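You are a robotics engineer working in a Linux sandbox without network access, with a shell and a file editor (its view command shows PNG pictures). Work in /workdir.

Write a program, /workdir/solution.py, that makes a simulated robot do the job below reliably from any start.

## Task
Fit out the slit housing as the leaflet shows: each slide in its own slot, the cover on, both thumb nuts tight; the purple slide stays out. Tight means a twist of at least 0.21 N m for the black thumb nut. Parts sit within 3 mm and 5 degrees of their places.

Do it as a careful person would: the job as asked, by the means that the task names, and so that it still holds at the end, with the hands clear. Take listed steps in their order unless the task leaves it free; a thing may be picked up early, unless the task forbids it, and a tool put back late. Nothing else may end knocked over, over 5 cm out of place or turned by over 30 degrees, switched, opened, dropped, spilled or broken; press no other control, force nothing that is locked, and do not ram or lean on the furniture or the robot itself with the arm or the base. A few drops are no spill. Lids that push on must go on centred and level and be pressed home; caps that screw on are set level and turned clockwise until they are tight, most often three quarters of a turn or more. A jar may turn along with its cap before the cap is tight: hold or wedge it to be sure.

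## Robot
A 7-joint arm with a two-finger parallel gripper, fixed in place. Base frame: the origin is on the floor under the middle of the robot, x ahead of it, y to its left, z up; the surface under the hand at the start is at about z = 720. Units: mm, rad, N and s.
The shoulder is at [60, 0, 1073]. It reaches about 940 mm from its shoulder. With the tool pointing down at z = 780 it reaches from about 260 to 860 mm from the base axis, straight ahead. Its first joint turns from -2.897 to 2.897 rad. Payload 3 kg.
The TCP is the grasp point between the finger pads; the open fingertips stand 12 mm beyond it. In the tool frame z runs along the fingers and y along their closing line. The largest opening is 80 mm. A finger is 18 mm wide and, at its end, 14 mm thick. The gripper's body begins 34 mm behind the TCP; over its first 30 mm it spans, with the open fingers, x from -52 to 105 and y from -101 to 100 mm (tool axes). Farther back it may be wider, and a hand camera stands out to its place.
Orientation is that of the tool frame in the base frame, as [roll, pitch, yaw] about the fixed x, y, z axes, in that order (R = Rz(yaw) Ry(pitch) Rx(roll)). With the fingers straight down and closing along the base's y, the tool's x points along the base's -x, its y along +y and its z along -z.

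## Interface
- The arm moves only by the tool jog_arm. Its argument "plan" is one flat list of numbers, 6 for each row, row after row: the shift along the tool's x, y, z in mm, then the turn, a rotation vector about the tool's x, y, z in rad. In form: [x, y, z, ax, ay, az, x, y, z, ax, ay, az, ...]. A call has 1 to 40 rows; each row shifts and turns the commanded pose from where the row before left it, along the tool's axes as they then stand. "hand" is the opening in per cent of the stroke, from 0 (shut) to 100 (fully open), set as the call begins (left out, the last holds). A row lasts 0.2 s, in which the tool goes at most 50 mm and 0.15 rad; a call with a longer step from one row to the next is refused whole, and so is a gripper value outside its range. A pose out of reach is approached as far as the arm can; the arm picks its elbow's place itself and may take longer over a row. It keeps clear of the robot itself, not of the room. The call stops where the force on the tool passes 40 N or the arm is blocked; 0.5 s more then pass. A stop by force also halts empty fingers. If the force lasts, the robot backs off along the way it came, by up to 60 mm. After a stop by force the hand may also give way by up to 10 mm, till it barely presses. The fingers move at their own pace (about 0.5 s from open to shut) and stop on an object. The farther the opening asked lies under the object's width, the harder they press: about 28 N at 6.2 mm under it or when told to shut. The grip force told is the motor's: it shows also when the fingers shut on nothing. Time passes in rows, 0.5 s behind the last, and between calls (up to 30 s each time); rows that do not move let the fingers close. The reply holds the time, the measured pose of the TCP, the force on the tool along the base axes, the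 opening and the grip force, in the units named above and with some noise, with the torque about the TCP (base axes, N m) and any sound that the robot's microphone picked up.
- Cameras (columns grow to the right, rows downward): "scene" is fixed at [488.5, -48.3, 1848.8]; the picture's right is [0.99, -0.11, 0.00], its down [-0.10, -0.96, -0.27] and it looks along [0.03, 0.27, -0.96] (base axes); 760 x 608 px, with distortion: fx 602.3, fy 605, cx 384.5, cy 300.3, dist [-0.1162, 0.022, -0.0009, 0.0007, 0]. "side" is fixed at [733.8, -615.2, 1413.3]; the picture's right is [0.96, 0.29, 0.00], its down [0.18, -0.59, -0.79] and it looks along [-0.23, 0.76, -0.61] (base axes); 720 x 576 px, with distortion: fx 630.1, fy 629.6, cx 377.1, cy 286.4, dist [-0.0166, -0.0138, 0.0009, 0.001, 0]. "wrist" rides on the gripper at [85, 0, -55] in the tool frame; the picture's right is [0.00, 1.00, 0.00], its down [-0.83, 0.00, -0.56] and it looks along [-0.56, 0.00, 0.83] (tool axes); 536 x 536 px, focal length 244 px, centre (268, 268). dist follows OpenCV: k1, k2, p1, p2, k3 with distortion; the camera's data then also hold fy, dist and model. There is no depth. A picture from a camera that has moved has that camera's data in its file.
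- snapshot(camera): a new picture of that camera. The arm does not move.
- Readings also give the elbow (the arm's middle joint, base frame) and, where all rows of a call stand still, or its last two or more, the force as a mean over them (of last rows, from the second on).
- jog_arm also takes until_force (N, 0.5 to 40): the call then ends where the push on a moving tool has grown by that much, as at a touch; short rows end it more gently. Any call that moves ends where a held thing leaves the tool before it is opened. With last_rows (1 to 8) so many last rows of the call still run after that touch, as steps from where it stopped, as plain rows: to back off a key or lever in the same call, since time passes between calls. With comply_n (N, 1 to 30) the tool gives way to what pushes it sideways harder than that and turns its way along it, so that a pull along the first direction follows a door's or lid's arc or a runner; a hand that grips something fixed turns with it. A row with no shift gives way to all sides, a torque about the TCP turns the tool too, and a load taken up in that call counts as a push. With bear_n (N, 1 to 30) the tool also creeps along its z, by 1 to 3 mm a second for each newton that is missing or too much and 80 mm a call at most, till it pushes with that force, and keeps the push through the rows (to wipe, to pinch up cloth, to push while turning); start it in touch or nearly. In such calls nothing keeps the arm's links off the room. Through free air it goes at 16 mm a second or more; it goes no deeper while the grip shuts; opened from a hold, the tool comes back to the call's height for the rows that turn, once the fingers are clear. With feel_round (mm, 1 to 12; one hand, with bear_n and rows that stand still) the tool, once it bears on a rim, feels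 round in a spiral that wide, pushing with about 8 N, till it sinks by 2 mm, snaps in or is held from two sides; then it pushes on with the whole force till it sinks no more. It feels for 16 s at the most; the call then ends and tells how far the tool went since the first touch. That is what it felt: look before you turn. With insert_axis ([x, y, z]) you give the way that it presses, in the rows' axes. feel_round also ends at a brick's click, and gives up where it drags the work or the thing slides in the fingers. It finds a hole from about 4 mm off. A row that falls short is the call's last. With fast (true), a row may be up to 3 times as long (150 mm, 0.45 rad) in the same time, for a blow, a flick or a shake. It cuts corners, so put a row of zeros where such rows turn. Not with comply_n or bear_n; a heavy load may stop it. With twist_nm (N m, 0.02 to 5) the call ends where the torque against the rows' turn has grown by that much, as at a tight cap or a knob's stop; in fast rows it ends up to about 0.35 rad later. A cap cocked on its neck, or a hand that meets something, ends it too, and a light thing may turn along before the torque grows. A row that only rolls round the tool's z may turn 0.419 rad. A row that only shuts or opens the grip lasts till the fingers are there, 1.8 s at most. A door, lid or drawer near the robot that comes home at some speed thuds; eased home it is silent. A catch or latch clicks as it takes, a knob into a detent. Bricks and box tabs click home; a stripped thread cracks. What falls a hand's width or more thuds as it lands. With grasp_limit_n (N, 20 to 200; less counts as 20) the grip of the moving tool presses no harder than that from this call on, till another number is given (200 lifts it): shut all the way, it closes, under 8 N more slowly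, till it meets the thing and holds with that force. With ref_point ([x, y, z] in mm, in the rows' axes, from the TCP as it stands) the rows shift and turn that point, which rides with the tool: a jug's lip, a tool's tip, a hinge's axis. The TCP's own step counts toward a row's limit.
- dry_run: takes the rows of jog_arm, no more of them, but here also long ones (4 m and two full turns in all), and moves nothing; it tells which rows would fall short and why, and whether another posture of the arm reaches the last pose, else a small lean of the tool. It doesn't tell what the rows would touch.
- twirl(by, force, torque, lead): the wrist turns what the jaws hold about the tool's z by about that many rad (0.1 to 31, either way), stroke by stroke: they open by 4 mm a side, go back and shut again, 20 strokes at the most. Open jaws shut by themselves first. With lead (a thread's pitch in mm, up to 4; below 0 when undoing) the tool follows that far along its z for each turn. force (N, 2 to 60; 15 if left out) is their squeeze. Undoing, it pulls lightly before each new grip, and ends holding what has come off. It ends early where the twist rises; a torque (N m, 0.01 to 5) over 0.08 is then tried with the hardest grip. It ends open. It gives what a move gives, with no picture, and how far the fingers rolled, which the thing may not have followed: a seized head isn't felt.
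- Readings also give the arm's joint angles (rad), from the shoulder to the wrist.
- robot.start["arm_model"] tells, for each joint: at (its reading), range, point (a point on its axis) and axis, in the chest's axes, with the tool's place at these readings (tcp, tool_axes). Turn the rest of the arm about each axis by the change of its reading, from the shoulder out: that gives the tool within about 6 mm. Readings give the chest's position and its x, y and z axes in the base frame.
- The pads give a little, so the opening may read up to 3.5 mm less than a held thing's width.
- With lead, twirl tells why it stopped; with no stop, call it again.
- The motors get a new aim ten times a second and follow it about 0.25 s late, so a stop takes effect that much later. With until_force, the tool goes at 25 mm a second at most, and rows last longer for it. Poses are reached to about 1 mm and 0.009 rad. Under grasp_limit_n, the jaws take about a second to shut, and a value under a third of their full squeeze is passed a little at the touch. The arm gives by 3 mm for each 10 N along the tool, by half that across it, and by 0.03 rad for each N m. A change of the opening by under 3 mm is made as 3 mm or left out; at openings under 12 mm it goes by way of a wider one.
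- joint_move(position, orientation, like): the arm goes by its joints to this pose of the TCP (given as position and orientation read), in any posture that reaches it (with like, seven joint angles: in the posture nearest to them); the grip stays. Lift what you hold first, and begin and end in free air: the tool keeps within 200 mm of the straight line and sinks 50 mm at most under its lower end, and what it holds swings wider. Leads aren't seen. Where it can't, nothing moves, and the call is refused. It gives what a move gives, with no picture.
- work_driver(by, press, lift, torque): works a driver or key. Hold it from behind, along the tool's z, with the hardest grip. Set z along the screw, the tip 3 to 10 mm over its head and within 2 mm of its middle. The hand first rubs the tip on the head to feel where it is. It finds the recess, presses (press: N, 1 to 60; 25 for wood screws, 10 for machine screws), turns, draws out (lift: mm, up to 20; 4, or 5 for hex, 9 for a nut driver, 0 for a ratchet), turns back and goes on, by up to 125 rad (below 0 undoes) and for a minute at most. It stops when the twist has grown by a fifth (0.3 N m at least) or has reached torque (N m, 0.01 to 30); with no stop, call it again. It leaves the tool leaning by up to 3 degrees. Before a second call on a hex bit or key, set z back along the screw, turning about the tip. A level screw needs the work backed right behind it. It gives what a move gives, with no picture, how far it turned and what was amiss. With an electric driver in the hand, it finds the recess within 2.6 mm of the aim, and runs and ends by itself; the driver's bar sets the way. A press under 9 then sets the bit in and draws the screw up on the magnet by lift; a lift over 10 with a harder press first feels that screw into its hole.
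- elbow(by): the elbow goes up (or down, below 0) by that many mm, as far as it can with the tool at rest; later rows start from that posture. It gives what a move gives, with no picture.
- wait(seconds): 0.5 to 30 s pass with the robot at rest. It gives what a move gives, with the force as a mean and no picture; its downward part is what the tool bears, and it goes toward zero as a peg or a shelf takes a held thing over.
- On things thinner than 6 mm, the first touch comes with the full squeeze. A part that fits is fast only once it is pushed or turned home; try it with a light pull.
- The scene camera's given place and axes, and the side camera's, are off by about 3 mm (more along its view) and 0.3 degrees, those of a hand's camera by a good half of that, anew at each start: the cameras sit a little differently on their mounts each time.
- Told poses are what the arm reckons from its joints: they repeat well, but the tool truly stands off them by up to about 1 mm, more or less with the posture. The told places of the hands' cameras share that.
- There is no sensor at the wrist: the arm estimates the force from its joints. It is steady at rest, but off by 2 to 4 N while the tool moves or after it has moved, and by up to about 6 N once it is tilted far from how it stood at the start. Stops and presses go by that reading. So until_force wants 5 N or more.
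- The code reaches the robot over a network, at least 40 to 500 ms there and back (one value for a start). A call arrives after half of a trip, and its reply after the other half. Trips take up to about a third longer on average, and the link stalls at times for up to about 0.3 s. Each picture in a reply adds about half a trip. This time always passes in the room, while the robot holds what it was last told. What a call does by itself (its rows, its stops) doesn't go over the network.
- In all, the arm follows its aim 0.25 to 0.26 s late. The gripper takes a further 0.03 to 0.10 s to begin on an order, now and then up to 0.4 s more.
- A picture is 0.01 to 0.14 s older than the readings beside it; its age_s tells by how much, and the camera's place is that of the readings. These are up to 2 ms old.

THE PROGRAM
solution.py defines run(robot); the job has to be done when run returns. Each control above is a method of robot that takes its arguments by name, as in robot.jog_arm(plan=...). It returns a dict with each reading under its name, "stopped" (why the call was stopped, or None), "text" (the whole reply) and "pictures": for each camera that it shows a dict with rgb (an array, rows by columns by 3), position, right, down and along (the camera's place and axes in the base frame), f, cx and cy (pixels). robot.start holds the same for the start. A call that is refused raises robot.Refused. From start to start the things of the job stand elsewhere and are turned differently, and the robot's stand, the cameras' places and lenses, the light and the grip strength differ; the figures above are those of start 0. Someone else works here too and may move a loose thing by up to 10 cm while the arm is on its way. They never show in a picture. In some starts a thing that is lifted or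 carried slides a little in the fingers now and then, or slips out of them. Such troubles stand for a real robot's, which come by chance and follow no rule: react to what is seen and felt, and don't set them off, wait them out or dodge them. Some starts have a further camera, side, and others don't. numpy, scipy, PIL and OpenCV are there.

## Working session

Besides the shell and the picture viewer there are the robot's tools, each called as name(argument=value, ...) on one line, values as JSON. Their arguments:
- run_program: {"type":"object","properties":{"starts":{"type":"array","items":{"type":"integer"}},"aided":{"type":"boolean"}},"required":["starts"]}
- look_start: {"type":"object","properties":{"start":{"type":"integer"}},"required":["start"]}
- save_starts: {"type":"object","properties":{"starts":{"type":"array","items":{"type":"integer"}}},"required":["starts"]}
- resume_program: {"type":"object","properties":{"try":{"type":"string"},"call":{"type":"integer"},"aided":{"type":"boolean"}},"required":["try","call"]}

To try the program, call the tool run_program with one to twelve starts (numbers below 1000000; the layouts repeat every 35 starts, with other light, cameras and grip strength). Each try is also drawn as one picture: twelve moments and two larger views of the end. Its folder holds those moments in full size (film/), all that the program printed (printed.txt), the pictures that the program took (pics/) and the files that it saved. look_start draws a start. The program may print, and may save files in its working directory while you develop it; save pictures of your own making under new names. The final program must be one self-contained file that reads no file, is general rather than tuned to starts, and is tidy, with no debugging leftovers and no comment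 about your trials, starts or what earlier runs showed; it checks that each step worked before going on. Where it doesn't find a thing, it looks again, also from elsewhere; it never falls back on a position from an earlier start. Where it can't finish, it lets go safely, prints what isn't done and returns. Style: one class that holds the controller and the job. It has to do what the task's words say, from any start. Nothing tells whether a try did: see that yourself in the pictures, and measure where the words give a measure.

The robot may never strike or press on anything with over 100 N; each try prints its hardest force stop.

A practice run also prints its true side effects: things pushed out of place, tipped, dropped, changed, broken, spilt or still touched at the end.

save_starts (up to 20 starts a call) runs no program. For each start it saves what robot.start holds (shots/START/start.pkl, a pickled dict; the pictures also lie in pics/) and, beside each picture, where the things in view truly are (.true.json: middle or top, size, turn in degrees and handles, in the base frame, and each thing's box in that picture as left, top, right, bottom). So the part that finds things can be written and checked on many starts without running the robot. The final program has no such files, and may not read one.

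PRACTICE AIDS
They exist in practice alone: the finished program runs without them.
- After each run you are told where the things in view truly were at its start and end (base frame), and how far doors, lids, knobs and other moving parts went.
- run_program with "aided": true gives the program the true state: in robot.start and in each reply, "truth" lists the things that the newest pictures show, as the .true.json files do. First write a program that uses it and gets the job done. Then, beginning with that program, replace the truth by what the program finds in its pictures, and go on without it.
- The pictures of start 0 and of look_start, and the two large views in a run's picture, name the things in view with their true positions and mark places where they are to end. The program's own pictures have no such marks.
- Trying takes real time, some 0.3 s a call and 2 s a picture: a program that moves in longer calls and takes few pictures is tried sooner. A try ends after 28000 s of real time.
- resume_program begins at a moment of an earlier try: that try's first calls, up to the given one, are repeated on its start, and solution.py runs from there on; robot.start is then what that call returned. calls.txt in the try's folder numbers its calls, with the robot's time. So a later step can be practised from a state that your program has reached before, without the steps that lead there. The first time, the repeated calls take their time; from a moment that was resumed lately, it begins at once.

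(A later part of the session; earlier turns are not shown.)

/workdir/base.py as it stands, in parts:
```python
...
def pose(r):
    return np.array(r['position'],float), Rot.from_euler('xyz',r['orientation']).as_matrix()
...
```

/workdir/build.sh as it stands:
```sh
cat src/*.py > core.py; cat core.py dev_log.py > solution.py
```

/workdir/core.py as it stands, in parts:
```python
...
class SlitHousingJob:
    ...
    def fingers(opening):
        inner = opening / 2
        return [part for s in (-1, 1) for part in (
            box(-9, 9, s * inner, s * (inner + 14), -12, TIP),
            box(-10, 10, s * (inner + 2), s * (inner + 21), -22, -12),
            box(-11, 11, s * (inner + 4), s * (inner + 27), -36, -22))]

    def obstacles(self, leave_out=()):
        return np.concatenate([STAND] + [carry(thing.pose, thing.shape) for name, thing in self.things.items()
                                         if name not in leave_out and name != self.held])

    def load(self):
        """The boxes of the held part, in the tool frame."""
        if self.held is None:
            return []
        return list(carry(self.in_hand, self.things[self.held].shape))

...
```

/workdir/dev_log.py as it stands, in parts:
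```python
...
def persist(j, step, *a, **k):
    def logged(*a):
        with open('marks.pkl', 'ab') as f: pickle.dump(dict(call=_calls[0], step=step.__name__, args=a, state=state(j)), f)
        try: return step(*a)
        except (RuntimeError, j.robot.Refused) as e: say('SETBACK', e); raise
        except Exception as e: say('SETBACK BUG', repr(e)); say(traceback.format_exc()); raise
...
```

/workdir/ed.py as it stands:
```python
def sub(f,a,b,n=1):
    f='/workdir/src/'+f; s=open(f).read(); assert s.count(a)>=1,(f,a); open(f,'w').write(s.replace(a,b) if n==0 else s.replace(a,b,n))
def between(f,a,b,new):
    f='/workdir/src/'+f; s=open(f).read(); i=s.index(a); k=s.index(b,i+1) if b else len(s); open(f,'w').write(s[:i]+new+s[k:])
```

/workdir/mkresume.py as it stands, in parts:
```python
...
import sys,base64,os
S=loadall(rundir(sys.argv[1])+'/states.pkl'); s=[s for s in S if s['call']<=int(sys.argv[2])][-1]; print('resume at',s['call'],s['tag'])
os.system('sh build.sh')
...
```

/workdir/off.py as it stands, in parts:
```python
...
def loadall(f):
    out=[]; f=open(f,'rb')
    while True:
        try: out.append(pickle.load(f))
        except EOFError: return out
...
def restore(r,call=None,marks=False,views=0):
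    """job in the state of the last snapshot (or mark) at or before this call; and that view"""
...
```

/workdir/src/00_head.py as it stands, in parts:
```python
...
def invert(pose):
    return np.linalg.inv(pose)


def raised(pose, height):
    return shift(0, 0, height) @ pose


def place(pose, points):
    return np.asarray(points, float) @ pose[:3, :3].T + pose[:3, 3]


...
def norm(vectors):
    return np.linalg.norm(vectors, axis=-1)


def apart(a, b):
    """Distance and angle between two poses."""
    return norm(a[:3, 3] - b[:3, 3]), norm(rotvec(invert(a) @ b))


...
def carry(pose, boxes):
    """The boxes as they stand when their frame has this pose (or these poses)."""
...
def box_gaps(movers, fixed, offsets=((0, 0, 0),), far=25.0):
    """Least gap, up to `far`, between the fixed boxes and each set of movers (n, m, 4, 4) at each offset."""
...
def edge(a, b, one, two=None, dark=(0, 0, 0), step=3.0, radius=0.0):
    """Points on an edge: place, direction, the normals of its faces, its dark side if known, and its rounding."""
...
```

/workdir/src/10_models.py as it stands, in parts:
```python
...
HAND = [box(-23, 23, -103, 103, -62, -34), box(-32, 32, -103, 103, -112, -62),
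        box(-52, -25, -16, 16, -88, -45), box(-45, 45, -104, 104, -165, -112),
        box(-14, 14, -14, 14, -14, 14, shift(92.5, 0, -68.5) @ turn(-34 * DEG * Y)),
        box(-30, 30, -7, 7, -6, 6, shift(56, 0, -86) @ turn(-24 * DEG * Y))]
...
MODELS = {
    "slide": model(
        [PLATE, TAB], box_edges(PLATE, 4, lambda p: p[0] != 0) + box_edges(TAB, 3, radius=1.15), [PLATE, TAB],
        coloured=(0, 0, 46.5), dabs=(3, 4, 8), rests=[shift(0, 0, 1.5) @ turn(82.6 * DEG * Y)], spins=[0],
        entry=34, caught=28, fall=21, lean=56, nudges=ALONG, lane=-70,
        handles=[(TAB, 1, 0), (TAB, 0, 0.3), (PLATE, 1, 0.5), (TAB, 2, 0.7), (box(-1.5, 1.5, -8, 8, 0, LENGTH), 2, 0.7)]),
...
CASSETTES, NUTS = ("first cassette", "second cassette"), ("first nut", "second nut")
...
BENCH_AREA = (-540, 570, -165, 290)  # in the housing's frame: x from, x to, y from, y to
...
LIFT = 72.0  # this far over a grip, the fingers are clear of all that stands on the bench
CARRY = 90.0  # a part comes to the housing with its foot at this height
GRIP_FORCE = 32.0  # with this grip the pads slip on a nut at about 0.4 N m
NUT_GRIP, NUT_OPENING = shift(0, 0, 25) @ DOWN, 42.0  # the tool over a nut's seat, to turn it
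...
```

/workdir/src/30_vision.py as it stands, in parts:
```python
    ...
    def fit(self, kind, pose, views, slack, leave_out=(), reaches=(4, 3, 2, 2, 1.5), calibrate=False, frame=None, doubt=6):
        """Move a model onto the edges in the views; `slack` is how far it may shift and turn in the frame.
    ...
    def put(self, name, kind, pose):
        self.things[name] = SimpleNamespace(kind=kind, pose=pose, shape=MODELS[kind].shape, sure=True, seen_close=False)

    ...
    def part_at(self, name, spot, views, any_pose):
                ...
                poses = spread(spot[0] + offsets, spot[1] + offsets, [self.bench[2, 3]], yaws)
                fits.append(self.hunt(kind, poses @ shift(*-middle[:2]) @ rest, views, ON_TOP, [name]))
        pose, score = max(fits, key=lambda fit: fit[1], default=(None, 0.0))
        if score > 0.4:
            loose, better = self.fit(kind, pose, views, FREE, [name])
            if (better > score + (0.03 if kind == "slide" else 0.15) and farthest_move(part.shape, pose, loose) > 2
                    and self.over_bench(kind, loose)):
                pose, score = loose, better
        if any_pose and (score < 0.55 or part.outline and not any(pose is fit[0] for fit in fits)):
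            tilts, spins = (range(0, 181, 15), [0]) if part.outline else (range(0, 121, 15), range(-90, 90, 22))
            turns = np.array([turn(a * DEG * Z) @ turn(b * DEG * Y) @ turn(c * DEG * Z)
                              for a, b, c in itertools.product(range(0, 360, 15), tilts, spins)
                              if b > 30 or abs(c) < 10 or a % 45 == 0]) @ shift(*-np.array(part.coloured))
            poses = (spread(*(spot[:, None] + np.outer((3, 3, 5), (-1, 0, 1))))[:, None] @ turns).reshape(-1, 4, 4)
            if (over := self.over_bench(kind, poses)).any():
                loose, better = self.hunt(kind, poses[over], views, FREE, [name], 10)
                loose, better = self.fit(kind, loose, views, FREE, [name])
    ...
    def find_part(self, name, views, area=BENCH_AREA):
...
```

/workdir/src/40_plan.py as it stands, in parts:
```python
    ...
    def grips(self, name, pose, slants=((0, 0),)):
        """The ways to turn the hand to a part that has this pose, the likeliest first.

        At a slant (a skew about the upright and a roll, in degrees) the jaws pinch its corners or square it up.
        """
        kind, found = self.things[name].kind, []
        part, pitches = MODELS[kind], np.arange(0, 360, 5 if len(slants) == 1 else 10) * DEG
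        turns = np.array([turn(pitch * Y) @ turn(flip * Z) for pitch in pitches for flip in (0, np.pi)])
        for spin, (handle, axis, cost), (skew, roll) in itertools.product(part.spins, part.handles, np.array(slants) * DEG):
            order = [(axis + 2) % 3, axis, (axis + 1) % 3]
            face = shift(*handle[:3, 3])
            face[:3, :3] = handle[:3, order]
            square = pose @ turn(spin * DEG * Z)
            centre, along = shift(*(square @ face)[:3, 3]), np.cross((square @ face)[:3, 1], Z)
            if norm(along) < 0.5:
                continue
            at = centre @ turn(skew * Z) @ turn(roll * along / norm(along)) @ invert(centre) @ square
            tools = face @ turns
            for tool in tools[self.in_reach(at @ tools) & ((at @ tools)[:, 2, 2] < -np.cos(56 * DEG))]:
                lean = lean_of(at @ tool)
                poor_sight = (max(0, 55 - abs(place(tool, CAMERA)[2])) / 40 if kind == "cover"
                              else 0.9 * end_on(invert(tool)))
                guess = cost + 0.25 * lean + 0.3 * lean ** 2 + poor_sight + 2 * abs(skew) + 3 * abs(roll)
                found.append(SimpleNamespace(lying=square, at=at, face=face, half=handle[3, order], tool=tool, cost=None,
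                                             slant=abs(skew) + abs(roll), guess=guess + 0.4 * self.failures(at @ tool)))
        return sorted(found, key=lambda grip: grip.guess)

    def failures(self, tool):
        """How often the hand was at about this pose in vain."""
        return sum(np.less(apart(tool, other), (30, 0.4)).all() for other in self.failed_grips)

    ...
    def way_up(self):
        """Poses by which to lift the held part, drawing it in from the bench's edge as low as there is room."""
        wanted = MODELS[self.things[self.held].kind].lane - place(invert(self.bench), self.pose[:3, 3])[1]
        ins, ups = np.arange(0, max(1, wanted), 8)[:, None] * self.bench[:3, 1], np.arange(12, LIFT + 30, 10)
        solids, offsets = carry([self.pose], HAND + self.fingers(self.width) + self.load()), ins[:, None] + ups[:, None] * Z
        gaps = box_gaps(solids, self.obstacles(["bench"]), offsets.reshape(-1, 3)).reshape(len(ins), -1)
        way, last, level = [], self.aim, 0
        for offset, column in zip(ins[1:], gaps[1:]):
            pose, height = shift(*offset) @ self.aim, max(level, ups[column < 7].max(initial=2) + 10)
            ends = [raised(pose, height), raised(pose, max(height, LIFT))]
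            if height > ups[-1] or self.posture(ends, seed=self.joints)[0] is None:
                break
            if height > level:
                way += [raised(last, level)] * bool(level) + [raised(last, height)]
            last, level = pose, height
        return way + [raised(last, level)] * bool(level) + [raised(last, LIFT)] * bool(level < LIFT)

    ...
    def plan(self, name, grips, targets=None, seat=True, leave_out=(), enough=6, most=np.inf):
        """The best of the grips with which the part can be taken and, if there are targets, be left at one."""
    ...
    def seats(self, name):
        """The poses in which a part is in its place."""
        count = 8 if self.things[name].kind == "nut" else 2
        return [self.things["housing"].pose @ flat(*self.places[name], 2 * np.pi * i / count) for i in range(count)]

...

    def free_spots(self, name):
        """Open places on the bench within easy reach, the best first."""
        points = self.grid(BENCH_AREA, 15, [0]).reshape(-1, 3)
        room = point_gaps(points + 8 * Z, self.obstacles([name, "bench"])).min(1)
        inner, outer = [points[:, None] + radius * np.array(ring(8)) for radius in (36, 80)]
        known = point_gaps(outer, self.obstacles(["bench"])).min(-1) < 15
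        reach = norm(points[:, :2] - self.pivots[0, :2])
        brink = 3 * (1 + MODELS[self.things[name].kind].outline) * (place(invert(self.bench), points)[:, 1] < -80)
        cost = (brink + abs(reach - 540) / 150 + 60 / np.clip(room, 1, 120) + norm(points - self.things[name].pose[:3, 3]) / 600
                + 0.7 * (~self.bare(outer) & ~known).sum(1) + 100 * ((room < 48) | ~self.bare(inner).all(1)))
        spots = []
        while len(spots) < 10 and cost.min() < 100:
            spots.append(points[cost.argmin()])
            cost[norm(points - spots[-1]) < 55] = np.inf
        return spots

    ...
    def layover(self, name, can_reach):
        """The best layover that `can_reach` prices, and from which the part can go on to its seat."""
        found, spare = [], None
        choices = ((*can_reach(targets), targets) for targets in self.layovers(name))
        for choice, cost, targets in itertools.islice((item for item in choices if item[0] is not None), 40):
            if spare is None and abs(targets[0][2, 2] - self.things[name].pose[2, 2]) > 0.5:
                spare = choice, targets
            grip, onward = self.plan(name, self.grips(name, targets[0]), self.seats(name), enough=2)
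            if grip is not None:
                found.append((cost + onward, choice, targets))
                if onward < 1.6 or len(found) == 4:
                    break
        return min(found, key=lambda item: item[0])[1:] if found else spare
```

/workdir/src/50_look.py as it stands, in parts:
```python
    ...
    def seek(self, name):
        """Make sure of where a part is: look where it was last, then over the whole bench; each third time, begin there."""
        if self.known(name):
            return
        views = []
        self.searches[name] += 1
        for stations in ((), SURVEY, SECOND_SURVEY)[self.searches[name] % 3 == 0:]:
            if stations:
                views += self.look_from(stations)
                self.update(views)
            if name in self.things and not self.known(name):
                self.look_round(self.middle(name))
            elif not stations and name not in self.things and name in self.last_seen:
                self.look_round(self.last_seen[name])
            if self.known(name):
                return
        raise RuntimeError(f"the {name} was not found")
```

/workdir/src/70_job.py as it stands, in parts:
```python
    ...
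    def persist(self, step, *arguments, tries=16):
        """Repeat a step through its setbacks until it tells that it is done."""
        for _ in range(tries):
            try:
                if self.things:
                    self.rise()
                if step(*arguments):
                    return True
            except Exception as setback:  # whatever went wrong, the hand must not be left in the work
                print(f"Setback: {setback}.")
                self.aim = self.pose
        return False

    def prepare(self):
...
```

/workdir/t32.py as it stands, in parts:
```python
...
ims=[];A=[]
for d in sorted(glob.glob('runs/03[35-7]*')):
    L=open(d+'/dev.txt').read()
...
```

```bash
cd /workdir && export OMP_NUM_THREADS=1 OPENBLAS_NUM_THREADS=1 && cat > /tmp/e.py <<'E'
from ed import *
sub('30_vision.py','(score < 0.55 or part.outline and not any(pose is fit[0] for fit in fits))','(score < 0.55 or part.outline)')
sub('40_plan.py','''        """How often the hand was at about this pose in vain."""
        return sum(np.less(apart(tool, other), (30, 0.4)).all() for other in self.failed_grips)''','''        """A cost that grows with each time that the hand was at about this pose in vain."""
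        return 0.4 * sum(np.less(apart(tool, other), (30, 0.4)).all() for other in self.failed_grips) ** 2''')
sub('40_plan.py','0.4 * self.failures(','self.failures(',2)
between('40_plan.py','        wanted = MODELS[self.things[self.held].kind].lane','        gaps = box_gaps(solids, self.obstacles(["bench"]), offsets','''        x, y, _ = place(invert(self.bench), self.pose[:3, 3])
        wanted = self.bench[:3, :2] @ (np.clip(x, -400, 420) - x, max(0.1, MODELS[self.things[self.held].kind].lane - y))
        ins, ups = np.arange(0, norm(wanted), 8)[:, None] * wanted / norm(wanted), np.arange(12, LIFT + 40, 10)
        solids, offsets = carry([self.pose], HAND + self.fingers(self.width) + self.load()), ins[:, None] + ups[:, None] * Z
        solids = np.concatenate([solids, carry([raised(self.pose, -SAG)], self.load())], 1)
''')
sub('10_models.py','''GRIP_FORCE =''','''SAG = 12.0  # room under a held part, in case it slides in the fingers
GRIP_FORCE =''')
sub('40_plan.py','''    def free_spots(self''','''    def exposure(self, points):
        """A cost of places from which a dropped part could go over the bench's edge."""
        x, y, _ = place(invert(self.bench), points).T
        return 8 * sum(np.exp(-room / 50) for room in (x - BENCH_AREA[0], BENCH_AREA[1] - x, y - BENCH_AREA[2]))

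    def free_spots(self''')
sub('40_plan.py','''        brink = 3 * (1 + MODELS[self.things[name].kind].outline) * (place(invert(self.bench), points)[:, 1] < -80)
''','''        brink = (1 + MODELS[self.things[name].kind].outline) * self.exposure(points)
''')
sub('40_plan.py','''                found.append((cost + onward, choice, targets))
                if onward < 1.6 or len(found) == 4:''','''                onward += self.exposure(place(targets[0], 30 * Z))
                found.append((cost + onward, choice, targets))
                if onward < 2.2 or len(found) == 8:''')
E
PYTHONPATH=/workdir python3 /tmp/e.py && sh build.sh && cat > t36.py <<'E'
# replay the layover choices of earlier runs
from off import *
import re,sys,time
for d in sorted(glob.glob(f'runs/{sys.argv[1]}*')):
    o=[]
    for c,n,p in re.findall(r'\[(\d+)\]  layover (\w+) (\S+)',open(d+'/dev.txt').read())[:3]:
        j,v=restore(d[5:],int(c),marks=True); name=[k for k in j.things if k.startswith(n) or k[0]+k.split()[-1][:3]==n][0]
        j.held=None; P=j.things[name].pose; grips=j.grips(name,P); t=time.time()
        r=j.layover(name,lambda poses:j.plan(name,grips,poses,False,enough=2))
        if r: o.append(f"{n}{[round(float(a)) for a in p[1:-1].split(',')[:2]] if p!='None' else p}->{place(invert(j.bench)@r[1][0],30*Z)[:2].round()}{j.plan(name,j.grips(name,r[1][0]),j.seats(name))[1]:.1f} {time.time()-t:.0f}s")
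    print(d[14:],' '.join(o),flush=True)
E
(python3 t36.py 037_start3 > /tmp/a.txt & python3 t36.py 037_start4; wait; cat /tmp/a.txt)
```

```text
40 yell[240, -50]->[242. -19.]2.2 22s red[-453, -96]->[-259.  208.]1.9 15s
41 red[-338, 162]->[-289.  193.]1.7 17s
42 
43 
44 whit[-294, 153]->[-319.  167.]1.5 4s
45 red[-414, -87]->[-304.  193.]1.7 14s whit[-234, 93]->[-259.  107.]1.3 5s
46 gree[-264, 123]->[-289.  137.]2.2 10s red[-320, 135]->[-350.  135.]1.7 12s whit[-264, 123]->[-289.  137.]1.1 5s
35 whit[-315, 125]->[-315.  155.]1.2 3s
36 yell[-375, 95]->[-371.  122.]1.9 3s gree[-414, -87]->[-380.  105.]1.6 9s blue[225, -20]->[227.  26.]1.5 7s
37 gree[204, -42]->[225.  -5.]2.1 16s blue[200, -30]->[227.  -4.]2.1 18s
38 yell[243, 6]->[298.  41.]2.2 14s red[-278, 207]->[-304.  193.]1.7 11s blue[243, 6]->[260.   0.]1.9 3s
39 yell[215, -45]->[245. -60.]1.9 11s red[215, -45]->[227.  -4.]2.4 15s
```

```bash
cd /workdir && export OMP_NUM_THREADS=1 OPENBLAS_NUM_THREADS=1 && cat > /tmp/e.py <<'E'
from ed import *
sub('50_look.py','raise RuntimeError(f"the {name} was not found")','raise LookupError(f"the {name} was not found")')
sub('70_job.py','''        for _ in range(tries):
            try:''','''        while tries > 0:
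            tries -= 1
            try:''')
sub('70_job.py','''                self.aim = self.pose
        return False''','''                self.aim = self.pose
                tries -= 3 * isinstance(setback, LookupError)  # a search of the whole bench counts for more
        return False''')
E
PYTHONPATH=/workdir python3 /tmp/e.py && sed -i 's/except (RuntimeError, j.robot.Refused) as e: say/except (KeyError, IndexError) as e: say("SETBACK BUG", repr(e)); say(traceback.format_exc()); raise\n        except (RuntimeError, LookupError, j.robot.Refused) as e: say/' dev_log.py && sh build.sh && cat > t37.py <<'E'
from off import *
import sys
o=[]
for d in sorted(glob.glob('runs/02[8]*')+glob.glob('runs/03[35-7]*'))[int(sys.argv[1])::2]:
    S=[s['call'] for s in loadall(d+'/states.pkl') if 'survey' in s['tag']]
    j,v=restore(d[5:],S[-1]+12,marks=True)
    old={n:j.things.pop(n).pose for n in NUTS if n in j.things}
    for n in old:
        P,s=j.find_part(n,j.views); j.put(n,'nut',P); e=min(norm((P-Q)[:3,3]) for Q in old.values())
        o.append(f'{s:.2f}'+(f'[{d[5:]} {e:.1f} t{np.degrees(np.arccos(P[2,2].clip(-1,1))):.0f}]' if e>.8 or P[2,2]<.99 else ''))
print(' '.join(o))
E
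(python3 t37.py 0 > /tmp/a.txt & python3 t37.py 1; wait; cat /tmp/a.txt); cat mkresume.py | head -30; python3 mkresume.py 037_start45 533
```

```text
0.85 0.84 0.84 0.82 0.87 0.86 0.88 0.86 0.87 0.82 0.68 0.77 0.86 0.87 0.87 0.82 0.78 0.76 0.87 0.87 0.81 0.80 0.76 0.82 0.77 0.76 0.83 0.84 0.86 0.82 0.88 0.81 0.81 0.86
0.86 0.85 0.87 0.85 0.69 0.77 0.67 0.77 0.83 0.86 0.75 0.81 0.72 0.74 0.82 0.80 0.77 0.85 0.83 0.85 0.78 0.85 0.85 0.87 0.67 0.76 0.84 0.80 0.84 0.85 0.77 0.74
# mkresume.py RUN CALL [extra.py]: solution.py that goes on from the snapshot at this call
from off import *
import sys,base64,os
S=loadall(rundir(sys.argv[1])+'/states.pkl'); s=[s for s in S if s['call']<=int(sys.argv[2])][-1]; print('resume at',s['call'],s['tag'])
os.system('sh build.sh')
open('solution.py','a').write(f'''
def resumed(robot):
    import base64
    st = pickle.loads(base64.b64decode({base64.b64encode(pickle.dumps(s['state']))!r}))
    j = object.__new__(_J); j.__dict__.update(st); j.robot = Counted(robot); j.views = []; j.postures = {{}}; _job.append(j)
    j.note(j.robot.wait(seconds=0.5))
    _J.bare = lambda j, p: (lambda q: (q[...,0]>-500)&(q[...,0]<540)&(q[...,1]>-135)&(q[...,1]<255))(place(invert(j.bench), p))
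    return j
def run(robot):
    j = resumed(robot)
    for name in [n for n in j.places if n not in j.done]:
        if not j.persist(j.install, name, tries=8): break
        j.done.append(name)
    say('END', len(j.done))
'''+(open(sys.argv[3]).read() if len(sys.argv)>3 else ''))
resume at 533 look_from/look_round/seek/install/logged
```

resume_program(try="037_start45", call=533)

```text
start 45: the program ran to its end; ended at 1664 s after 179 calls; force stops 0; side effects: none; picture: runs/039_start45/film.png
truly, at the start (base frame, mm): yellow attenuator slide middle [337.0, 669.0, 725.0], turned -59.0 degrees; green nickel filter slide middle [538.0, 624.0, 725.0], turned 2.0 degrees; red divergence slit slide middle [402.0, 586.0, 725.0], turned -139.0 degrees; blue beam mask slide middle [240.0, 637.0, 725.0], turned -88.0 degrees; white scatter slit slide middle [449.0, 453.0, 728.0], turned -16.0 degrees; brass foil cassette middle [188.0, 546.0, 749.0], turned 48.0 degrees; brass foil cassette middle [307.0, 383.0, 749.0], turned -7.0 degrees; slotted cover middle [846.0, 51.0, 737.0], turned 31.0 degrees; black thumb nut middle [410.0, 318.0, 733.0], turned -148.0 degrees; black thumb nut middle [469.0, 285.0, 733.0], turned -67.0 degrees; purple pinhole slide middle [321.0, 520.0, 759.0], turned -45.0 degrees; slide block middle [332.0, 509.0, 736.0], turned -45.0 degrees
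truly, at the end (base frame, mm): yellow attenuator slide middle [514.0, 327.0, 766.0], turned 135.0 degrees; green nickel filter slide middle [531.0, 310.0, 766.0], turned -45.0 degrees; red divergence slit slide middle [548.0, 293.0, 766.0], turned 135.0 degrees; blue beam mask slide middle [565.0, 277.0, 766.0], turned 135.0 degrees; white scatter slit slide middle [582.0, 259.0, 766.0], turned 135.0 degrees; brass foil cassette middle [490.0, 351.0, 766.0], turned 135.0 degrees; brass foil cassette middle [606.0, 236.0, 766.0], turned -45.0 degrees; slotted cover middle [548.0, 293.0, 773.0], turned 135.0 degrees; black thumb nut middle [457.0, 384.0, 789.0], turned -41.0 degrees; black thumb nut middle [639.0, 203.0, 789.0], turned 129.0 degrees; leaflet middle [706.0, 409.0, 853.0], turned -45.0 degrees; cover rest middle [846.0, 51.0, 727.0], turned -59.0 degrees
```

```bash
cd /workdir && grep -v 'stop\|housing' runs/039_start45/dev.txt | cut -c1-130 | head -50
```

```text
[10]  find snut 0.75 (-50.5,64.7,29.6) t153
[10]  looked round (-50.1,18.2,97.4)
[10]  layover snut None 7s
[10] PICK snut (-50.4,62.1,20.4) w27 o41 lean2 cost0.6 slant0
[14]  confirm snut 0.75/0.75 moved 0.8 [-0.6 -0.4  0. ]
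[22]   grip 0.31/0.71 (-2.4,-0.1,0.0|0.1,0.6,-0.0) 
[22]  layover snut None 0s
[25]   grip 0.46/0.75 (0.3,-0.1,0.4|0.1,-0.0,-0.1) 
[29]  laid down {'snut': ('(-266.4,123.4,32.2)', False)}
[60]  find snut 0.70 (-285.6,110.3,26.0) t180
[60]  layover snut (240.0,-70.0,13.5) 9s
[60] PICK snut (-287.5,110.8,20.8) w27 o41 lean35 cost3.6 slant0
[68]  confirm snut 0.73/0.73 moved 0.1 [-0.1 -0.  -0. ]
[77]   grip 0.46/0.76 (-0.2,0.0,0.4|0.0,0.0,-0.0) 
[84]   grip 0.41/0.68 (0.0,-0.1,-0.2|-0.0,0.0,0.0) 
[88]  laid down {'snut': ('(240.0,-70.0,13.5)', True)}
[88] PICK snut (243.4,-49.0,26.1) w27 o41 lean42 cost1.3 slant0
[93]  confirm snut 0.21/0.58 moved 8.4 [-5.9  5.9 -0. ]
[93] PICK snut (235.4,-49.0,26.8) w27 o41 lean42 cost1.3 slant0
[96]  confirm snut 0.58/0.59 moved 0.3 [ 0.2 -0.  -0. ]
[107]   grip 0.47/0.76 (0.2,-0.1,0.5|0.0,-0.0,-0.0) 
[107] INSERT snut lean50 cam-0.8 h0 cost0.2
[112]   grip 0.44/0.69 (0.1,0.1,-0.0|-0.0,0.0,-0.0) 
[119]   sinks True [0.0, 0.0, 0.0] [0.7, 5.8, 2.6]
[119]   caught True (0.1,-0.4,8.5|0.1,-0.1,-0.3)
[120]   grip 0.30/0.70 (-2.2,0.2,2.2|-0.1,0.0,0.0) 
[120]   caught True (-3.0,-0.6,8.7|0.1,-0.1,-0.2)
[131]  SITS snut 0.51/0.68 7.1
[139]   twirl 31.0 17.628 7 798.3 43.8 None
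[144]   twirl 22.9 16.755 6 800.5 42.3 None
[149]   twirl 6.1 4.171 5 801.4 42.9 the twist at the wrist rose to the torque asked for
[157]   resists True 0.2
[160]   twirl 4.0 3.997 5 802.9 42.3 None
[168]   resists True 0.16
[170]   tight True
[179]  SITS snut 0.77/0.77 -0.1
[179] END 10
```

```bash
cd /workdir && sh build.sh && cp core.py core_040.py
```

```text
(no output)
```

run_program(starts=[43,40,47,48,49,50,51,52,53,54,55,56])

```text
start 43: the program ran to its end; ended at 1586 s after 698 calls; force stops 0; side effects: none; picture: runs/040_start43/film.png
truly, at the start (base frame, mm): yellow attenuator slide middle [182.0, 533.0, 728.0], turned 94.0 degrees; green nickel filter slide middle [193.0, 475.0, 725.0], turned 5.0 degrees; red divergence slit slide middle [308.0, 663.0, 729.0], turned -143.0 degrees; blue beam mask slide middle [-37.0, 776.0, 725.0], turned 43.0 degrees; white scatter slit slide middle [293.0, 534.0, 727.0], turned 90.0 degrees; brass foil cassette middle [-71.0, 692.0, 749.0], turned -160.0 degrees; brass foil cassette middle [16.0, 692.0, 749.0], turned -93.0 degrees; slotted cover middle [594.0, 644.0, 737.0], turned 104.0 degrees; black thumb nut middle [406.0, 517.0, 733.0], turned -62.0 degrees; black thumb nut middle [439.0, 629.0, 733.0], turned -160.0 degrees
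truly, at the end (base frame, mm): yellow attenuator slide middle [182.0, 595.0, 766.0], turned 180.0 degrees; green nickel filter slide middle [206.0, 594.0, 766.0], turned -180.0 degrees; red divergence slit slide middle [230.0, 595.0, 766.0], turned 180.0 degrees; blue beam mask slide middle [254.0, 595.0, 766.0], turned -180.0 degrees; white scatter slit slide middle [278.0, 595.0, 766.0], turned -180.0 degrees; brass foil cassette middle [149.0, 594.0, 766.0], turned 180.0 degrees; brass foil cassette middle [311.0, 595.0, 766.0], turned 180.0 degrees; slotted cover middle [230.0, 595.0, 773.0], turned 180.0 degrees; black thumb nut middle [102.0, 595.0, 789.0], turned -36.0 degrees; black thumb nut middle [358.0, 595.0, 789.0], turned -176.0 degrees; leaflet middle [260.0, 790.0, 853.0], turned 0.0 degrees; purple pinhole slide middle [-91.0, 595.0, 759.0], turned 0.0 degrees; slide block middle [-75.0, 595.0, 736.0], turned 0.0 degrees
The slit housing is fitted out.

start 40: the program ran to its end; ended at 1911 s after 745 calls; force stops 0; side effects: none; picture: runs/040_start40/film.png
truly, at the start (base frame, mm): yellow attenuator slide middle [796.0, 186.0, 725.0], turned 53.0 degrees; green nickel filter slide middle [753.0, 314.0, 725.0], turned -80.0 degrees; red divergence slit slide middle [552.0, 278.0, 725.0], turned -34.0 degrees; blue beam mask slide middle [743.0, 99.0, 725.0], turned 26.0 degrees; white scatter slit slide middle [566.0, 42.0, 725.0], turned -101.0 degrees; brass foil cassette middle [569.0, 331.0, 749.0], turned 9.0 degrees; brass foil cassette middle [890.0, 214.0, 749.0], turned -20.0 degrees; slotted cover middle [721.0, -470.0, 737.0], turned 12.0 degrees; black thumb nut middle [569.0, -180.0, 733.0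], turned 29.0 degrees; black thumb nut middle [543.0, -128.0, 733.0], turned -174.0 degrees; leaflet middle [795.0, -167.0, 853.0], turned -89.0 degrees
truly, at the end (base frame, mm): yellow attenuator slide middle [645.0, -82.0, 766.0], turned 90.0 degrees; green nickel filter slide middle [645.0, -106.0, 766.0], turned -90.0 degrees; red divergence slit slide middle [645.0, -130.0, 766.0], turned 90.0 degrees; blue beam mask slide middle [646.0, -154.0, 766.0], turned 90.0 degrees; white scatter slit slide middle [645.0, -179.0, 766.0], turned 90.0 degrees; brass foil cassette middle [645.0, -49.0, 766.0], turned -90.0 degrees; brass foil cassette middle [644.0, -211.0, 766.0], turned 90.0 degrees; slotted cover middle [645.0, -131.0, 773.0], turned 90.0 degrees; black thumb nut middle [645.0, -258.0, 789.0], turned 153.0 degrees; black thumb nut middle [645.0, -2.0, 789.0], turned -136.0 degrees; leaflet middle [795.0, -167.0, 853.0], turned -89.0 degrees; purple pinhole slide middle [645.0, 191.0, 759.0], turned -90.0 degrees; slide block middle [645.0, 175.0, 736.0], turned -90.0 degrees; cover rest middle [721.0, -471.0, 727.0], turned -78.0 degrees
Setback: the yellow slipped out of the fingers.
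Setback: the hand met something on its way down to the yellow.
Setback: the second nut slipped out of the fingers.
The slit housing is fitted out.

start 47: the program ran to its end; ended at 2295 s after 1780 calls; force stops 3, the hardest at 40 N; side effects: none; picture: runs/040_start47/film.png
truly, at the start (base frame, mm): yellow attenuator slide middle [420.0, -193.0, 728.0], turned -159.0 degrees; green nickel filter slide middle [718.0, 168.0, 725.0], turned -100.0 degrees; red divergence slit slide middle [621.0, 201.0, 725.0], turned -42.0 degrees; blue beam mask slide middle [550.0, 294.0, 725.0], turned 152.0 degrees; white scatter slit slide middle [624.0, 113.0, 725.0], turned -162.0 degrees; brass foil cassette middle [402.0, -143.0, 749.0], turned -12.0 degrees; brass foil cassette middle [397.0, 164.0, 749.0], turned 154.0 degrees; slotted cover middle [531.0, -555.0, 737.0], turned 0.0 degrees; black thumb nut middle [491.0, -374.0, 733.0], turned -117.0 degrees; black thumb nut middle [489.0, -479.0, 733.0], turned -96.0 degrees; leaflet middle [677.0, -185.0, 853.0], turned -89.0 degrees; purple pinhole slide middle [495.0, 141.0, 759.0], turned -90.0 degrees; slide block middle [495.0, 125.0, 736.0], turned -90.0 degrees
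truly, at the end (base frame, mm): yellow attenuator slide middle [420.0, -193.0, 728.0], turned -159.0 degrees; green nickel filter slide middle [718.0, 168.0, 725.0], turned -100.0 degrees; red divergence slit slide middle [621.0, 201.0, 725.0], turned -42.0 degrees; blue beam mask slide middle [550.0, 294.0, 725.0], turned 152.0 degrees; white scatter slit slide middle [624.0, 113.0, 725.0], turned -162.0 degrees; brass foil cassette middle [556.0, -453.0, 750.0], turned 90.0 degrees; brass foil cassette middle [397.0, 164.0, 749.0], turned 154.0 degrees; slotted cover middle [531.0, -555.0, 737.0], turned 0.0 degrees; black thumb nut middle [491.0, -374.0, 733.0], turned -117.0 degrees; black thumb nut middle [489.0, -479.0, 733.0], turned -96.0 degrees; leaflet middle [677.0, -185.0, 853.0], turned -89.0 degrees; cover rest middle [531.0, -555.0, 727.0], turned -90.0 degrees; purple pinhole slide middle [495.0, 141.0, 759.0], turned -90.0 degrees; slide block middle [495.0, 125.0, 736.0], turned -90.0 degrees
Setback: the fingers missed the second nut.
Setback: the fingers missed the second nut.
Setback: the second nut is not where it was.
Setback: the first cassette does not go in.
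Setback: the first cassette does not go in.
Setback: the first cassette does not go in.
Setback: the first cassette does not go in.
Setback: the first cassette does not go in.
Setback: the first cassette does not go in.
Setback: the first cassette does not go in.
Setback: the first cassette does not go in.
Setback: the first cassette does not go in.
Setback: the first cassette does not go in.
Setback: the first cassette does not go in.
Setback: the first cassette does not go in.
Setback: the first cassette does not go in.
Setback: the first cassette does not go in.
Setback: the first cassette does not go in.
Setback: the first cassette does not go in.
Not done: first cassette, second cassette, yellow, green, red, blue, white, cover, first nut, second nut.

start 48: the program ran to its end; ended at 1615 s after 711 calls; force stops 0; side effects: none; picture: runs/040_start48/film.png
truly, at the start (base frame, mm): yellow attenuator slide middle [358.0, 357.0, 729.0], turned -69.0 degrees; green nickel filter slide middle [174.0, 572.0, 725.0], turned -148.0 degrees; red divergence slit slide middle [452.0, 227.0, 728.0], turned 45.0 degrees; blue beam mask slide middle [412.0, 448.0, 725.0], turned -65.0 degrees; white scatter slit slide middle [347.0, 277.0, 725.0], turned 8.0 degrees; brass foil cassette middle [435.0, 594.0, 749.0], turned -43.0 degrees; brass foil cassette middle [195.0, 434.0, 749.0], turned 18.0 degrees; slotted cover middle [813.0, 50.0, 737.0], turned 63.0 degrees; black thumb nut middle [646.0, 105.0, 733.0], turned 140.0 degrees; black thumb nut middle [555.0, 93.0, 733.0], turned -4.0 degrees; purple pinhole slide middle [286.0, 485.0, 759.0], turned -45.0 degrees; slide block middle [297.0, 474.0, 736.0], turned -45.0 degrees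; leaflet middle [671.0, 374.0, 853.0], turned -45.0 degrees
truly, at the end (base frame, mm): yellow attenuator slide middle [479.0, 292.0, 766.0], turned -45.0 degrees; green nickel filter slide middle [496.0, 275.0, 766.0], turned 135.0 degrees; red divergence slit slide middle [512.0, 258.0, 766.0], turned 135.0 degrees; blue beam mask slide middle [530.0, 241.0, 766.0], turned 135.0 degrees; white scatter slit slide middle [547.0, 225.0, 766.0], turned 135.0 degrees; brass foil cassette middle [571.0, 201.0, 766.0], turned 135.0 degrees; brass foil cassette middle [455.0, 315.0, 766.0], turned -45.0 degrees; slotted cover middle [514.0, 258.0, 773.0], turned 135.0 degrees; black thumb nut middle [603.0, 168.0, 789.0], turned -156.0 degrees; black thumb nut middle [422.0, 349.0, 789.0], turned 129.0 degrees; leaflet middle [671.0, 374.0, 853.0], turned -45.0 degrees; purple pinhole slide middle [286.0, 485.0, 759.0], turned -45.0 degrees; slide block middle [297.0, 474.0, 736.0], turned -45.0 degrees
Setback: the yellow slipped out of the fingers.
Setback: the blue slipped out of the fingers.
The slit housing is fitted out.

start 49: the program ran to its end; ended at 1626 s after 769 calls; force stops 1, the hardest at 40 N; side effects: none; picture: runs/040_start49/film.png
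truly, at the start (base frame, mm): yellow attenuator slide middle [402.0, 574.0, 725.0], turned 128.0 degrees; green nickel filter slide middle [426.0, 332.0, 728.0], turned 45.0 degrees; red divergence slit slide middle [428.0, 666.0, 725.0], turned 129.0 degrees; blue beam mask slide middle [288.0, 665.0, 725.0], turned 142.0 degrees; white scatter slit slide middle [435.0, 251.0, 725.0], turned 177.0 degrees; brass foil cassette middle [244.0, 474.0, 749.0], turned -80.0 degrees; brass foil cassette middle [479.0, 609.0, 749.0], turned -67.0 degrees; slotted cover middle [823.0, 169.0, 737.0], turned 56.0 degrees; black thumb nut middle [538.0, 171.0, 733.0], turned -5.0 degrees; black thumb nut middle [626.0, 137.0, 733.0], turned -27.0 degrees; purple pinhole slide middle [286.0, 556.0, 759.0], turned -45.0 degrees; slide block middle [297.0, 544.0, 736.0], turned -45.0 degrees
truly, at the end (base frame, mm): yellow attenuator slide middle [478.0, 363.0, 766.0], turned -45.0 degrees; green nickel filter slide middle [495.0, 346.0, 766.0], turned 135.0 degrees; red divergence slit slide middle [513.0, 329.0, 766.0], turned 135.0 degrees; blue beam mask slide middle [530.0, 311.0, 766.0], turned 135.0 degrees; white scatter slit slide middle [546.0, 295.0, 766.0], turned 135.0 degrees; brass foil cassette middle [455.0, 386.0, 766.0], turned -45.0 degrees; brass foil cassette middle [570.0, 272.0, 766.0], turned 135.0 degrees; slotted cover middle [512.0, 329.0, 773.0], turned 135.0 degrees; black thumb nut middle [422.0, 419.0, 789.0], turned 2.0 degrees; black thumb nut middle [603.0, 238.0, 789.0], turned -135.0 degrees; leaflet middle [645.0, 428.0, 853.0], turned -44.0 degrees; purple pinhole slide middle [286.0, 556.0, 759.0], turned -45.0 degrees; slide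 block middle [297.0, 544.0, 736.0], turned -45.0 degrees
Setback: the blue does not go in.
The slit housing is fitted out.

start 50: the program ran to its end; ended at 1458 s after 738 calls; force stops 0; side effects: none; picture: runs/040_start50/film.png
truly, at the start (base frame, mm): yellow attenuator slide middle [573.0, -452.0, 725.0], turned 82.0 degrees; green nickel filter slide middle [525.0, -251.0, 725.0], turned 58.0 degrees; red divergence slit slide middle [337.0, -489.0, 728.0], turned -45.0 degrees; blue beam mask slide middle [488.0, -308.0, 725.0], turned -83.0 degrees; white scatter slit slide middle [468.0, -404.0, 728.0], turned -125.0 degrees; brass foil cassette middle [713.0, -302.0, 749.0], turned -107.0 degrees; brass foil cassette middle [601.0, -207.0, 749.0], turned -95.0 degrees; slotted cover middle [121.0, -824.0, 737.0], turned -67.0 degrees; black thumb nut middle [238.0, -523.0, 733.0], turned 122.0 degrees; black thumb nut middle [207.0, -612.0, 733.0], turned 121.0 degrees; purple pinhole slide middle [591.0, -321.0, 759.0], turned -135.0 degrees; slide block middle [580.0, -332.0, 736.0], turned -135.0 degrees
truly, at the end (base frame, mm): yellow attenuator slide middle [398.0, -514.0, 766.0], turned -135.0 degrees; green nickel filter slide middle [381.0, -532.0, 766.0], turned 45.0 degrees; red divergence slit slide middle [364.0, -548.0, 766.0], turned -135.0 degrees; blue beam mask slide middle [347.0, -565.0, 766.0], turned 45.0 degrees; white scatter slit slide middle [330.0, -582.0, 766.0], turned 45.0 degrees; brass foil cassette middle [422.0, -491.0, 766.0], turned -135.0 degrees; brass foil cassette middle [307.0, -606.0, 766.0], turned 45.0 degrees; slotted cover middle [364.0, -549.0, 773.0], turned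 45.0 degrees; black thumb nut middle [455.0, -458.0, 789.0], turned 166.0 degrees; black thumb nut middle [274.0, -639.0, 789.0], turned 175.0 degrees; leaflet middle [467.0, -701.0, 853.0], turned -132.0 degrees; purple pinhole slide middle [591.0, -321.0, 760.0], turned -135.0 degrees; slide block middle [580.0, -332.0, 736.0], turned -135.0 degrees
Setback: the red slipped out of the fingers.
Setback: the white slipped out of the fingers.
Setback: the fingers missed the first nut.
The slit housing is fitted out.

start 51: the program ran to its end; ended at 1509 s after 626 calls; force stops 0; side effects: none; picture: runs/040_start51/film.png
truly, at the start (base frame, mm): yellow attenuator slide middle [510.0, 584.0, 725.0], turned -113.0 degrees; green nickel filter slide middle [323.0, 378.0, 725.0], turned -171.0 degrees; red divergence slit slide middle [545.0, 181.0, 725.0], turned 89.0 degrees; blue beam mask slide middle [467.0, 485.0, 725.0], turned 96.0 degrees; white scatter slit slide middle [288.0, 441.0, 725.0], turned -38.0 degrees; brass foil cassette middle [501.0, 662.0, 749.0], turned -35.0 degrees; brass foil cassette middle [379.0, 340.0, 749.0], turned 177.0 degrees; slotted cover middle [862.0, 123.0, 737.0], turned 47.0 degrees; black thumb nut middle [659.0, 88.0, 733.0], turned 16.0 degrees; black thumb nut middle [580.0, 71.0, 733.0], turned -80.0 degrees; purple pinhole slide middle [356.0, 485.0, 759.0], turned -45.0 degrees; slide block middle [368.0, 474.0, 736.0], turned -45.0 degrees; leaflet middle [701.0, 386.0, 853.0], turned -46.0 degrees
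truly, at the end (base frame, mm): yellow attenuator slide middle [550.0, 292.0, 766.0], turned -45.0 degrees; green nickel filter slide middle [567.0, 276.0, 766.0], turned 135.0 degrees; red divergence slit slide middle [583.0, 258.0, 766.0], turned 135.0 degrees; blue beam mask slide middle [600.0, 241.0, 766.0], turned -45.0 degrees; white scatter slit slide middle [618.0, 224.0, 766.0], turned 135.0 degrees; brass foil cassette middle [526.0, 315.0, 766.0], turned -45.0 degrees; brass foil cassette middle [641.0, 201.0, 766.0], turned 135.0 degrees; slotted cover middle [584.0, 258.0, 773.0], turned 135.0 degrees; black thumb nut middle [674.0, 168.0, 789.0], turned -38.0 degrees; black thumb nut middle [493.0, 349.0, 789.0], turned 48.0 degrees; leaflet middle [701.0, 386.0, 853.0], turned -46.0 degrees; purple pinhole slide middle [356.0, 485.0, 759.0], turned -45.0 degrees; slide block middle [368.0, 474.0, 736.0], turned -45.0 degrees; cover rest middle [862.0, 124.0, 727.0], turned -43.0 degrees
The slit housing is fitted out.

start 52: the program ran to its end; ended at 1515 s after 678 calls; force stops 0; side effects: none; picture: runs/040_start52/film.png
truly, at the start (base frame, mm): yellow attenuator slide middle [268.0, 339.0, 725.0], turned 36.0 degrees; green nickel filter slide middle [395.0, 617.0, 725.0], turned 50.0 degrees; red divergence slit slide middle [401.0, 262.0, 725.0], turned 101.0 degrees; blue beam mask slide middle [158.0, 495.0, 725.0], turned 86.0 degrees; white scatter slit slide middle [304.0, 607.0, 725.0], turned -31.0 degrees; brass foil cassette middle [366.0, 522.0, 749.0], turned 141.0 degrees; brass foil cassette middle [115.0, 621.0, 749.0], turned 71.0 degrees; slotted cover middle [731.0, 73.0, 737.0], turned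 52.0 degrees; black thumb nut middle [464.0, 170.0, 733.0], turned -67.0 degrees; black thumb nut middle [622.0, 109.0, 733.0], turned -175.0 degrees; leaflet middle [610.0, 411.0, 853.0], turned -48.0 degrees; purple pinhole slide middle [250.0, 520.0, 759.0], turned -45.0 degrees; slide block middle [262.0, 509.0, 736.0], turned -45.0 degrees
truly, at the end (base frame, mm): yellow attenuator slide middle [443.0, 327.0, 766.0], turned -45.0 degrees; green nickel filter slide middle [460.0, 311.0, 766.0], turned 135.0 degrees; red divergence slit slide middle [477.0, 293.0, 766.0], turned 135.0 degrees; blue beam mask slide middle [494.0, 277.0, 766.0], turned 135.0 degrees; white scatter slit slide middle [511.0, 259.0, 766.0], turned 135.0 degrees; brass foil cassette middle [535.0, 236.0, 766.0], turned -45.0 degrees; brass foil cassette middle [420.0, 351.0, 766.0], turned 135.0 degrees; slotted cover middle [478.0, 293.0, 773.0], turned 135.0 degrees; black thumb nut middle [387.0, 384.0, 789.0], turned -5.0 degrees; black thumb nut middle [568.0, 203.0, 789.0], turned 147.0 degrees; leaflet middle [610.0, 411.0, 853.0], turned -48.0 degrees; purple pinhole slide middle [250.0, 520.0, 759.0], turned -45.0 degrees; slide block middle [262.0, 509.0, 736.0], turned -45.0 degrees; cover rest middle [731.0, 73.0, 727.0], turned -38.0 degrees
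Setback: the blue slipped out of the fingers.
The slit housing is fitted out.

start 53: the program ran to its end; ended at 1462 s after 701 calls; force stops 0; side effects: none; picture: runs/040_start53/film.png
truly, at the start (base frame, mm): yellow attenuator slide middle [257.0, 359.0, 725.0], turned -125.0 degrees; green nickel filter slide middle [350.0, 492.0, 727.0], turned -45.0 degrees; red divergence slit slide middle [275.0, 702.0, 725.0], turned 85.0 degrees; blue beam mask slide middle [339.0, 626.0, 725.0], turned 47.0 degrees; white scatter slit slide middle [341.0, 312.0, 725.0], turned 140.0 degrees; brass foil cassette middle [223.0, 415.0, 749.0], turned -136.0 degrees; brass foil cassette middle [297.0, 285.0, 749.0], turned -133.0 degrees; slotted cover middle [724.0, 130.0, 737.0], turned 33.0 degrees; black thumb nut middle [551.0, 174.0, 733.0], turned -161.0 degrees; black thumb nut middle [452.0, 227.0, 733.0], turned 125.0 degrees; cover rest middle [724.0, 130.0, 727.0], turned -57.0 degrees; leaflet middle [600.0, 445.0, 853.0], turned -45.0 degrees
truly, at the end (base frame, mm): yellow attenuator slide middle [409.0, 363.0, 766.0], turned 135.0 degrees; green nickel filter slide middle [425.0, 346.0, 766.0], turned -45.0 degrees; red divergence slit slide middle [442.0, 329.0, 766.0], turned 135.0 degrees; blue beam mask slide middle [459.0, 312.0, 766.0], turned 135.0 degrees; white scatter slit slide middle [476.0, 295.0, 766.0], turned 135.0 degrees; brass foil cassette middle [385.0, 386.0, 766.0], turned -45.0 degrees; brass foil cassette middle [500.0, 271.0, 766.0], turned 135.0 degrees; slotted cover middle [441.0, 329.0, 773.0], turned 135.0 degrees; black thumb nut middle [532.0, 238.0, 789.0], turned -170.0 degrees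; black thumb nut middle [351.0, 419.0, 789.0], turned -112.0 degrees; leaflet middle [600.0, 445.0, 853.0], turned -45.0 degrees; purple pinhole slide middle [215.0, 556.0, 759.0], turned -45.0 degrees; slide block middle [226.0, 545.0, 736.0], turned -45.0 degrees; cover rest middle [724.0, 130.0, 727.0], turned -57.0 degrees
Setback: the fingers missed the second nut.
The slit housing is fitted out.

start 54: the program ran to its end; ended at 1567 s after 639 calls; force stops 0; side effects: none; picture: runs/040_start54/film.png
truly, at the start (base frame, mm): yellow attenuator slide middle [380.0, 375.0, 728.0], turned 44.0 degrees; green nickel filter slide middle [286.0, 707.0, 725.0], turned 89.0 degrees; red divergence slit slide middle [111.0, 596.0, 725.0], turned 49.0 degrees; blue beam mask slide middle [115.0, 643.0, 725.0], turned -8.0 degrees; white scatter slit slide middle [329.0, 467.0, 727.0], turned -47.0 degrees; brass foil cassette middle [268.0, 450.0, 749.0], turned -44.0 degrees; brass foil cassette middle [181.0, 527.0, 749.0], turned 58.0 degrees; slotted cover middle [820.0, 191.0, 737.0], turned 29.0 degrees; black thumb nut middle [615.0, 175.0, 733.0], turned 51.0 degrees; black thumb nut middle [470.0, 243.0, 733.0], turned 96.0 degrees; purple pinhole slide middle [250.0, 591.0, 759.0], turned -45.0 degrees; slide block middle [262.0, 580.0, 736.0], turned -45.0 degrees
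truly, at the end (base frame, mm): yellow attenuator slide middle [443.0, 398.0, 766.0], turned -45.0 degrees; green nickel filter slide middle [461.0, 382.0, 766.0], turned 135.0 degrees; red divergence slit slide middle [477.0, 365.0, 766.0], turned 135.0 degrees; blue beam mask slide middle [494.0, 347.0, 766.0], turned 135.0 degrees; white scatter slit slide middle [511.0, 331.0, 766.0], turned 135.0 degrees; brass foil cassette middle [535.0, 307.0, 766.0], turned 135.0 degrees; brass foil cassette middle [420.0, 422.0, 766.0], turned 135.0 degrees; slotted cover middle [477.0, 364.0, 773.0], turned 135.0 degrees; black thumb nut middle [568.0, 274.0, 789.0], turned 35.0 degrees; black thumb nut middle [387.0, 455.0, 789.0], turned 108.0 degrees; leaflet middle [635.0, 480.0, 853.0], turned -45.0 degrees; purple pinhole slide middle [250.0, 591.0, 759.0], turned -45.0 degrees; slide block middle [262.0, 580.0, 736.0], turned -45.0 degrees
The slit housing is fitted out.

start 55: the program ran to its end; ended at 1651 s after 818 calls; force stops 1, the hardest at 40 N; side effects: none; picture: runs/040_start55/film.png
truly, at the start (base frame, mm): yellow attenuator slide middle [476.0, 279.0, 725.0], turned -17.0 degrees; green nickel filter slide middle [499.0, 505.0, 725.0], turned -125.0 degrees; red divergence slit slide middle [245.0, 656.0, 725.0], turned -9.0 degrees; blue beam mask slide middle [358.0, 376.0, 725.0], turned 69.0 degrees; white scatter slit slide middle [386.0, 721.0, 725.0], turned 42.0 degrees; brass foil cassette middle [587.0, 676.0, 749.0], turned 164.0 degrees; brass foil cassette middle [222.0, 572.0, 749.0], turned -90.0 degrees; slotted cover middle [918.0, 170.0, 737.0], turned 46.0 degrees; black thumb nut middle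 [617.0, 206.0, 733.0], turned 60.0 degrees; black thumb nut middle [759.0, 179.0, 733.0], turned -93.0 degrees; purple pinhole slide middle [356.0, 556.0, 759.0], turned -45.0 degrees; slide block middle [368.0, 545.0, 736.0], turned -45.0 degrees
truly, at the end (base frame, mm): yellow attenuator slide middle [549.0, 362.0, 766.0], turned -45.0 degrees; green nickel filter slide middle [566.0, 346.0, 766.0], turned -45.0 degrees; red divergence slit slide middle [583.0, 328.0, 766.0], turned 135.0 degrees; blue beam mask slide middle [601.0, 312.0, 766.0], turned 135.0 degrees; white scatter slit slide middle [617.0, 295.0, 766.0], turned 135.0 degrees; brass foil cassette middle [641.0, 272.0, 766.0], turned 135.0 degrees; brass foil cassette middle [526.0, 386.0, 766.0], turned 135.0 degrees; slotted cover middle [584.0, 329.0, 773.0], turned 135.0 degrees; black thumb nut middle [493.0, 419.0, 789.0], turned 98.0 degrees; black thumb nut middle [674.0, 238.0, 789.0], turned -49.0 degrees; leaflet middle [741.0, 445.0, 853.0], turned -45.0 degrees; purple pinhole slide middle [356.0, 556.0, 759.0], turned -45.0 degrees; slide block middle [368.0, 545.0, 736.0], turned -45.0 degrees
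Setback: the second cassette slipped out of the fingers.
Setback: the white is not where it was.
Setback: the second nut slipped out of the fingers.
The slit housing is fitted out.

start 56: the program ran to its end; ended at 1394 s after 708 calls; force stops 1, the hardest at 40 N; side effects: none; picture: runs/040_start56/film.png
truly, at the start (base frame, mm): yellow attenuator slide middle [384.0, 623.0, 725.0], turned 149.0 degrees; green nickel filter slide middle [336.0, 711.0, 725.0], turned -89.0 degrees; red divergence slit slide middle [256.0, 465.0, 725.0], turned 161.0 degrees; blue beam mask slide middle [207.0, 691.0, 725.0], turned 7.0 degrees; white scatter slit slide middle [417.0, 507.0, 725.0], turned 130.0 degrees; brass foil cassette middle [399.0, 748.0, 749.0], turned -174.0 degrees; brass foil cassette middle [512.0, 672.0, 749.0], turned -128.0 degrees; slotted cover middle [843.0, 130.0, 737.0], turned 30.0 degrees; black thumb nut middle [590.0, 151.0, 733.0], turned 51.0 degrees; black thumb nut middle [628.0, 85.0, 733.0], turned -53.0 degrees; purple pinhole slide middle [286.0, 556.0, 759.0], turned -45.0 degrees; slide block middle [297.0, 544.0, 736.0], turned -45.0 degrees
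truly, at the end (base frame, mm): yellow attenuator slide middle [479.0, 363.0, 766.0], turned -45.0 degrees; green nickel filter slide middle [496.0, 346.0, 766.0], turned 135.0 degrees; red divergence slit slide middle [513.0, 329.0, 766.0], turned 135.0 degrees; blue beam mask slide middle [529.0, 312.0, 766.0], turned 135.0 degrees; white scatter slit slide middle [547.0, 296.0, 766.0], turned 135.0 degrees; brass foil cassette middle [455.0, 387.0, 766.0], turned 135.0 degrees; brass foil cassette middle [570.0, 271.0, 766.0], turned -45.0 degrees; slotted cover middle [513.0, 328.0, 773.0], turned 135.0 degrees; black thumb nut middle [422.0, 419.0, 789.0], turned 52.0 degrees; black thumb nut middle [603.0, 238.0, 789.0], turned 45.0 degrees; leaflet middle [691.0, 414.0, 853.0], turned -46.0 degrees; purple pinhole slide middle [286.0, 556.0, 759.0], turned -45.0 degrees; slide block middle [297.0, 544.0, 736.0], turned -45.0 degrees
Setback: the second nut slipped out of the fingers.
The slit housing is fitted out.
```

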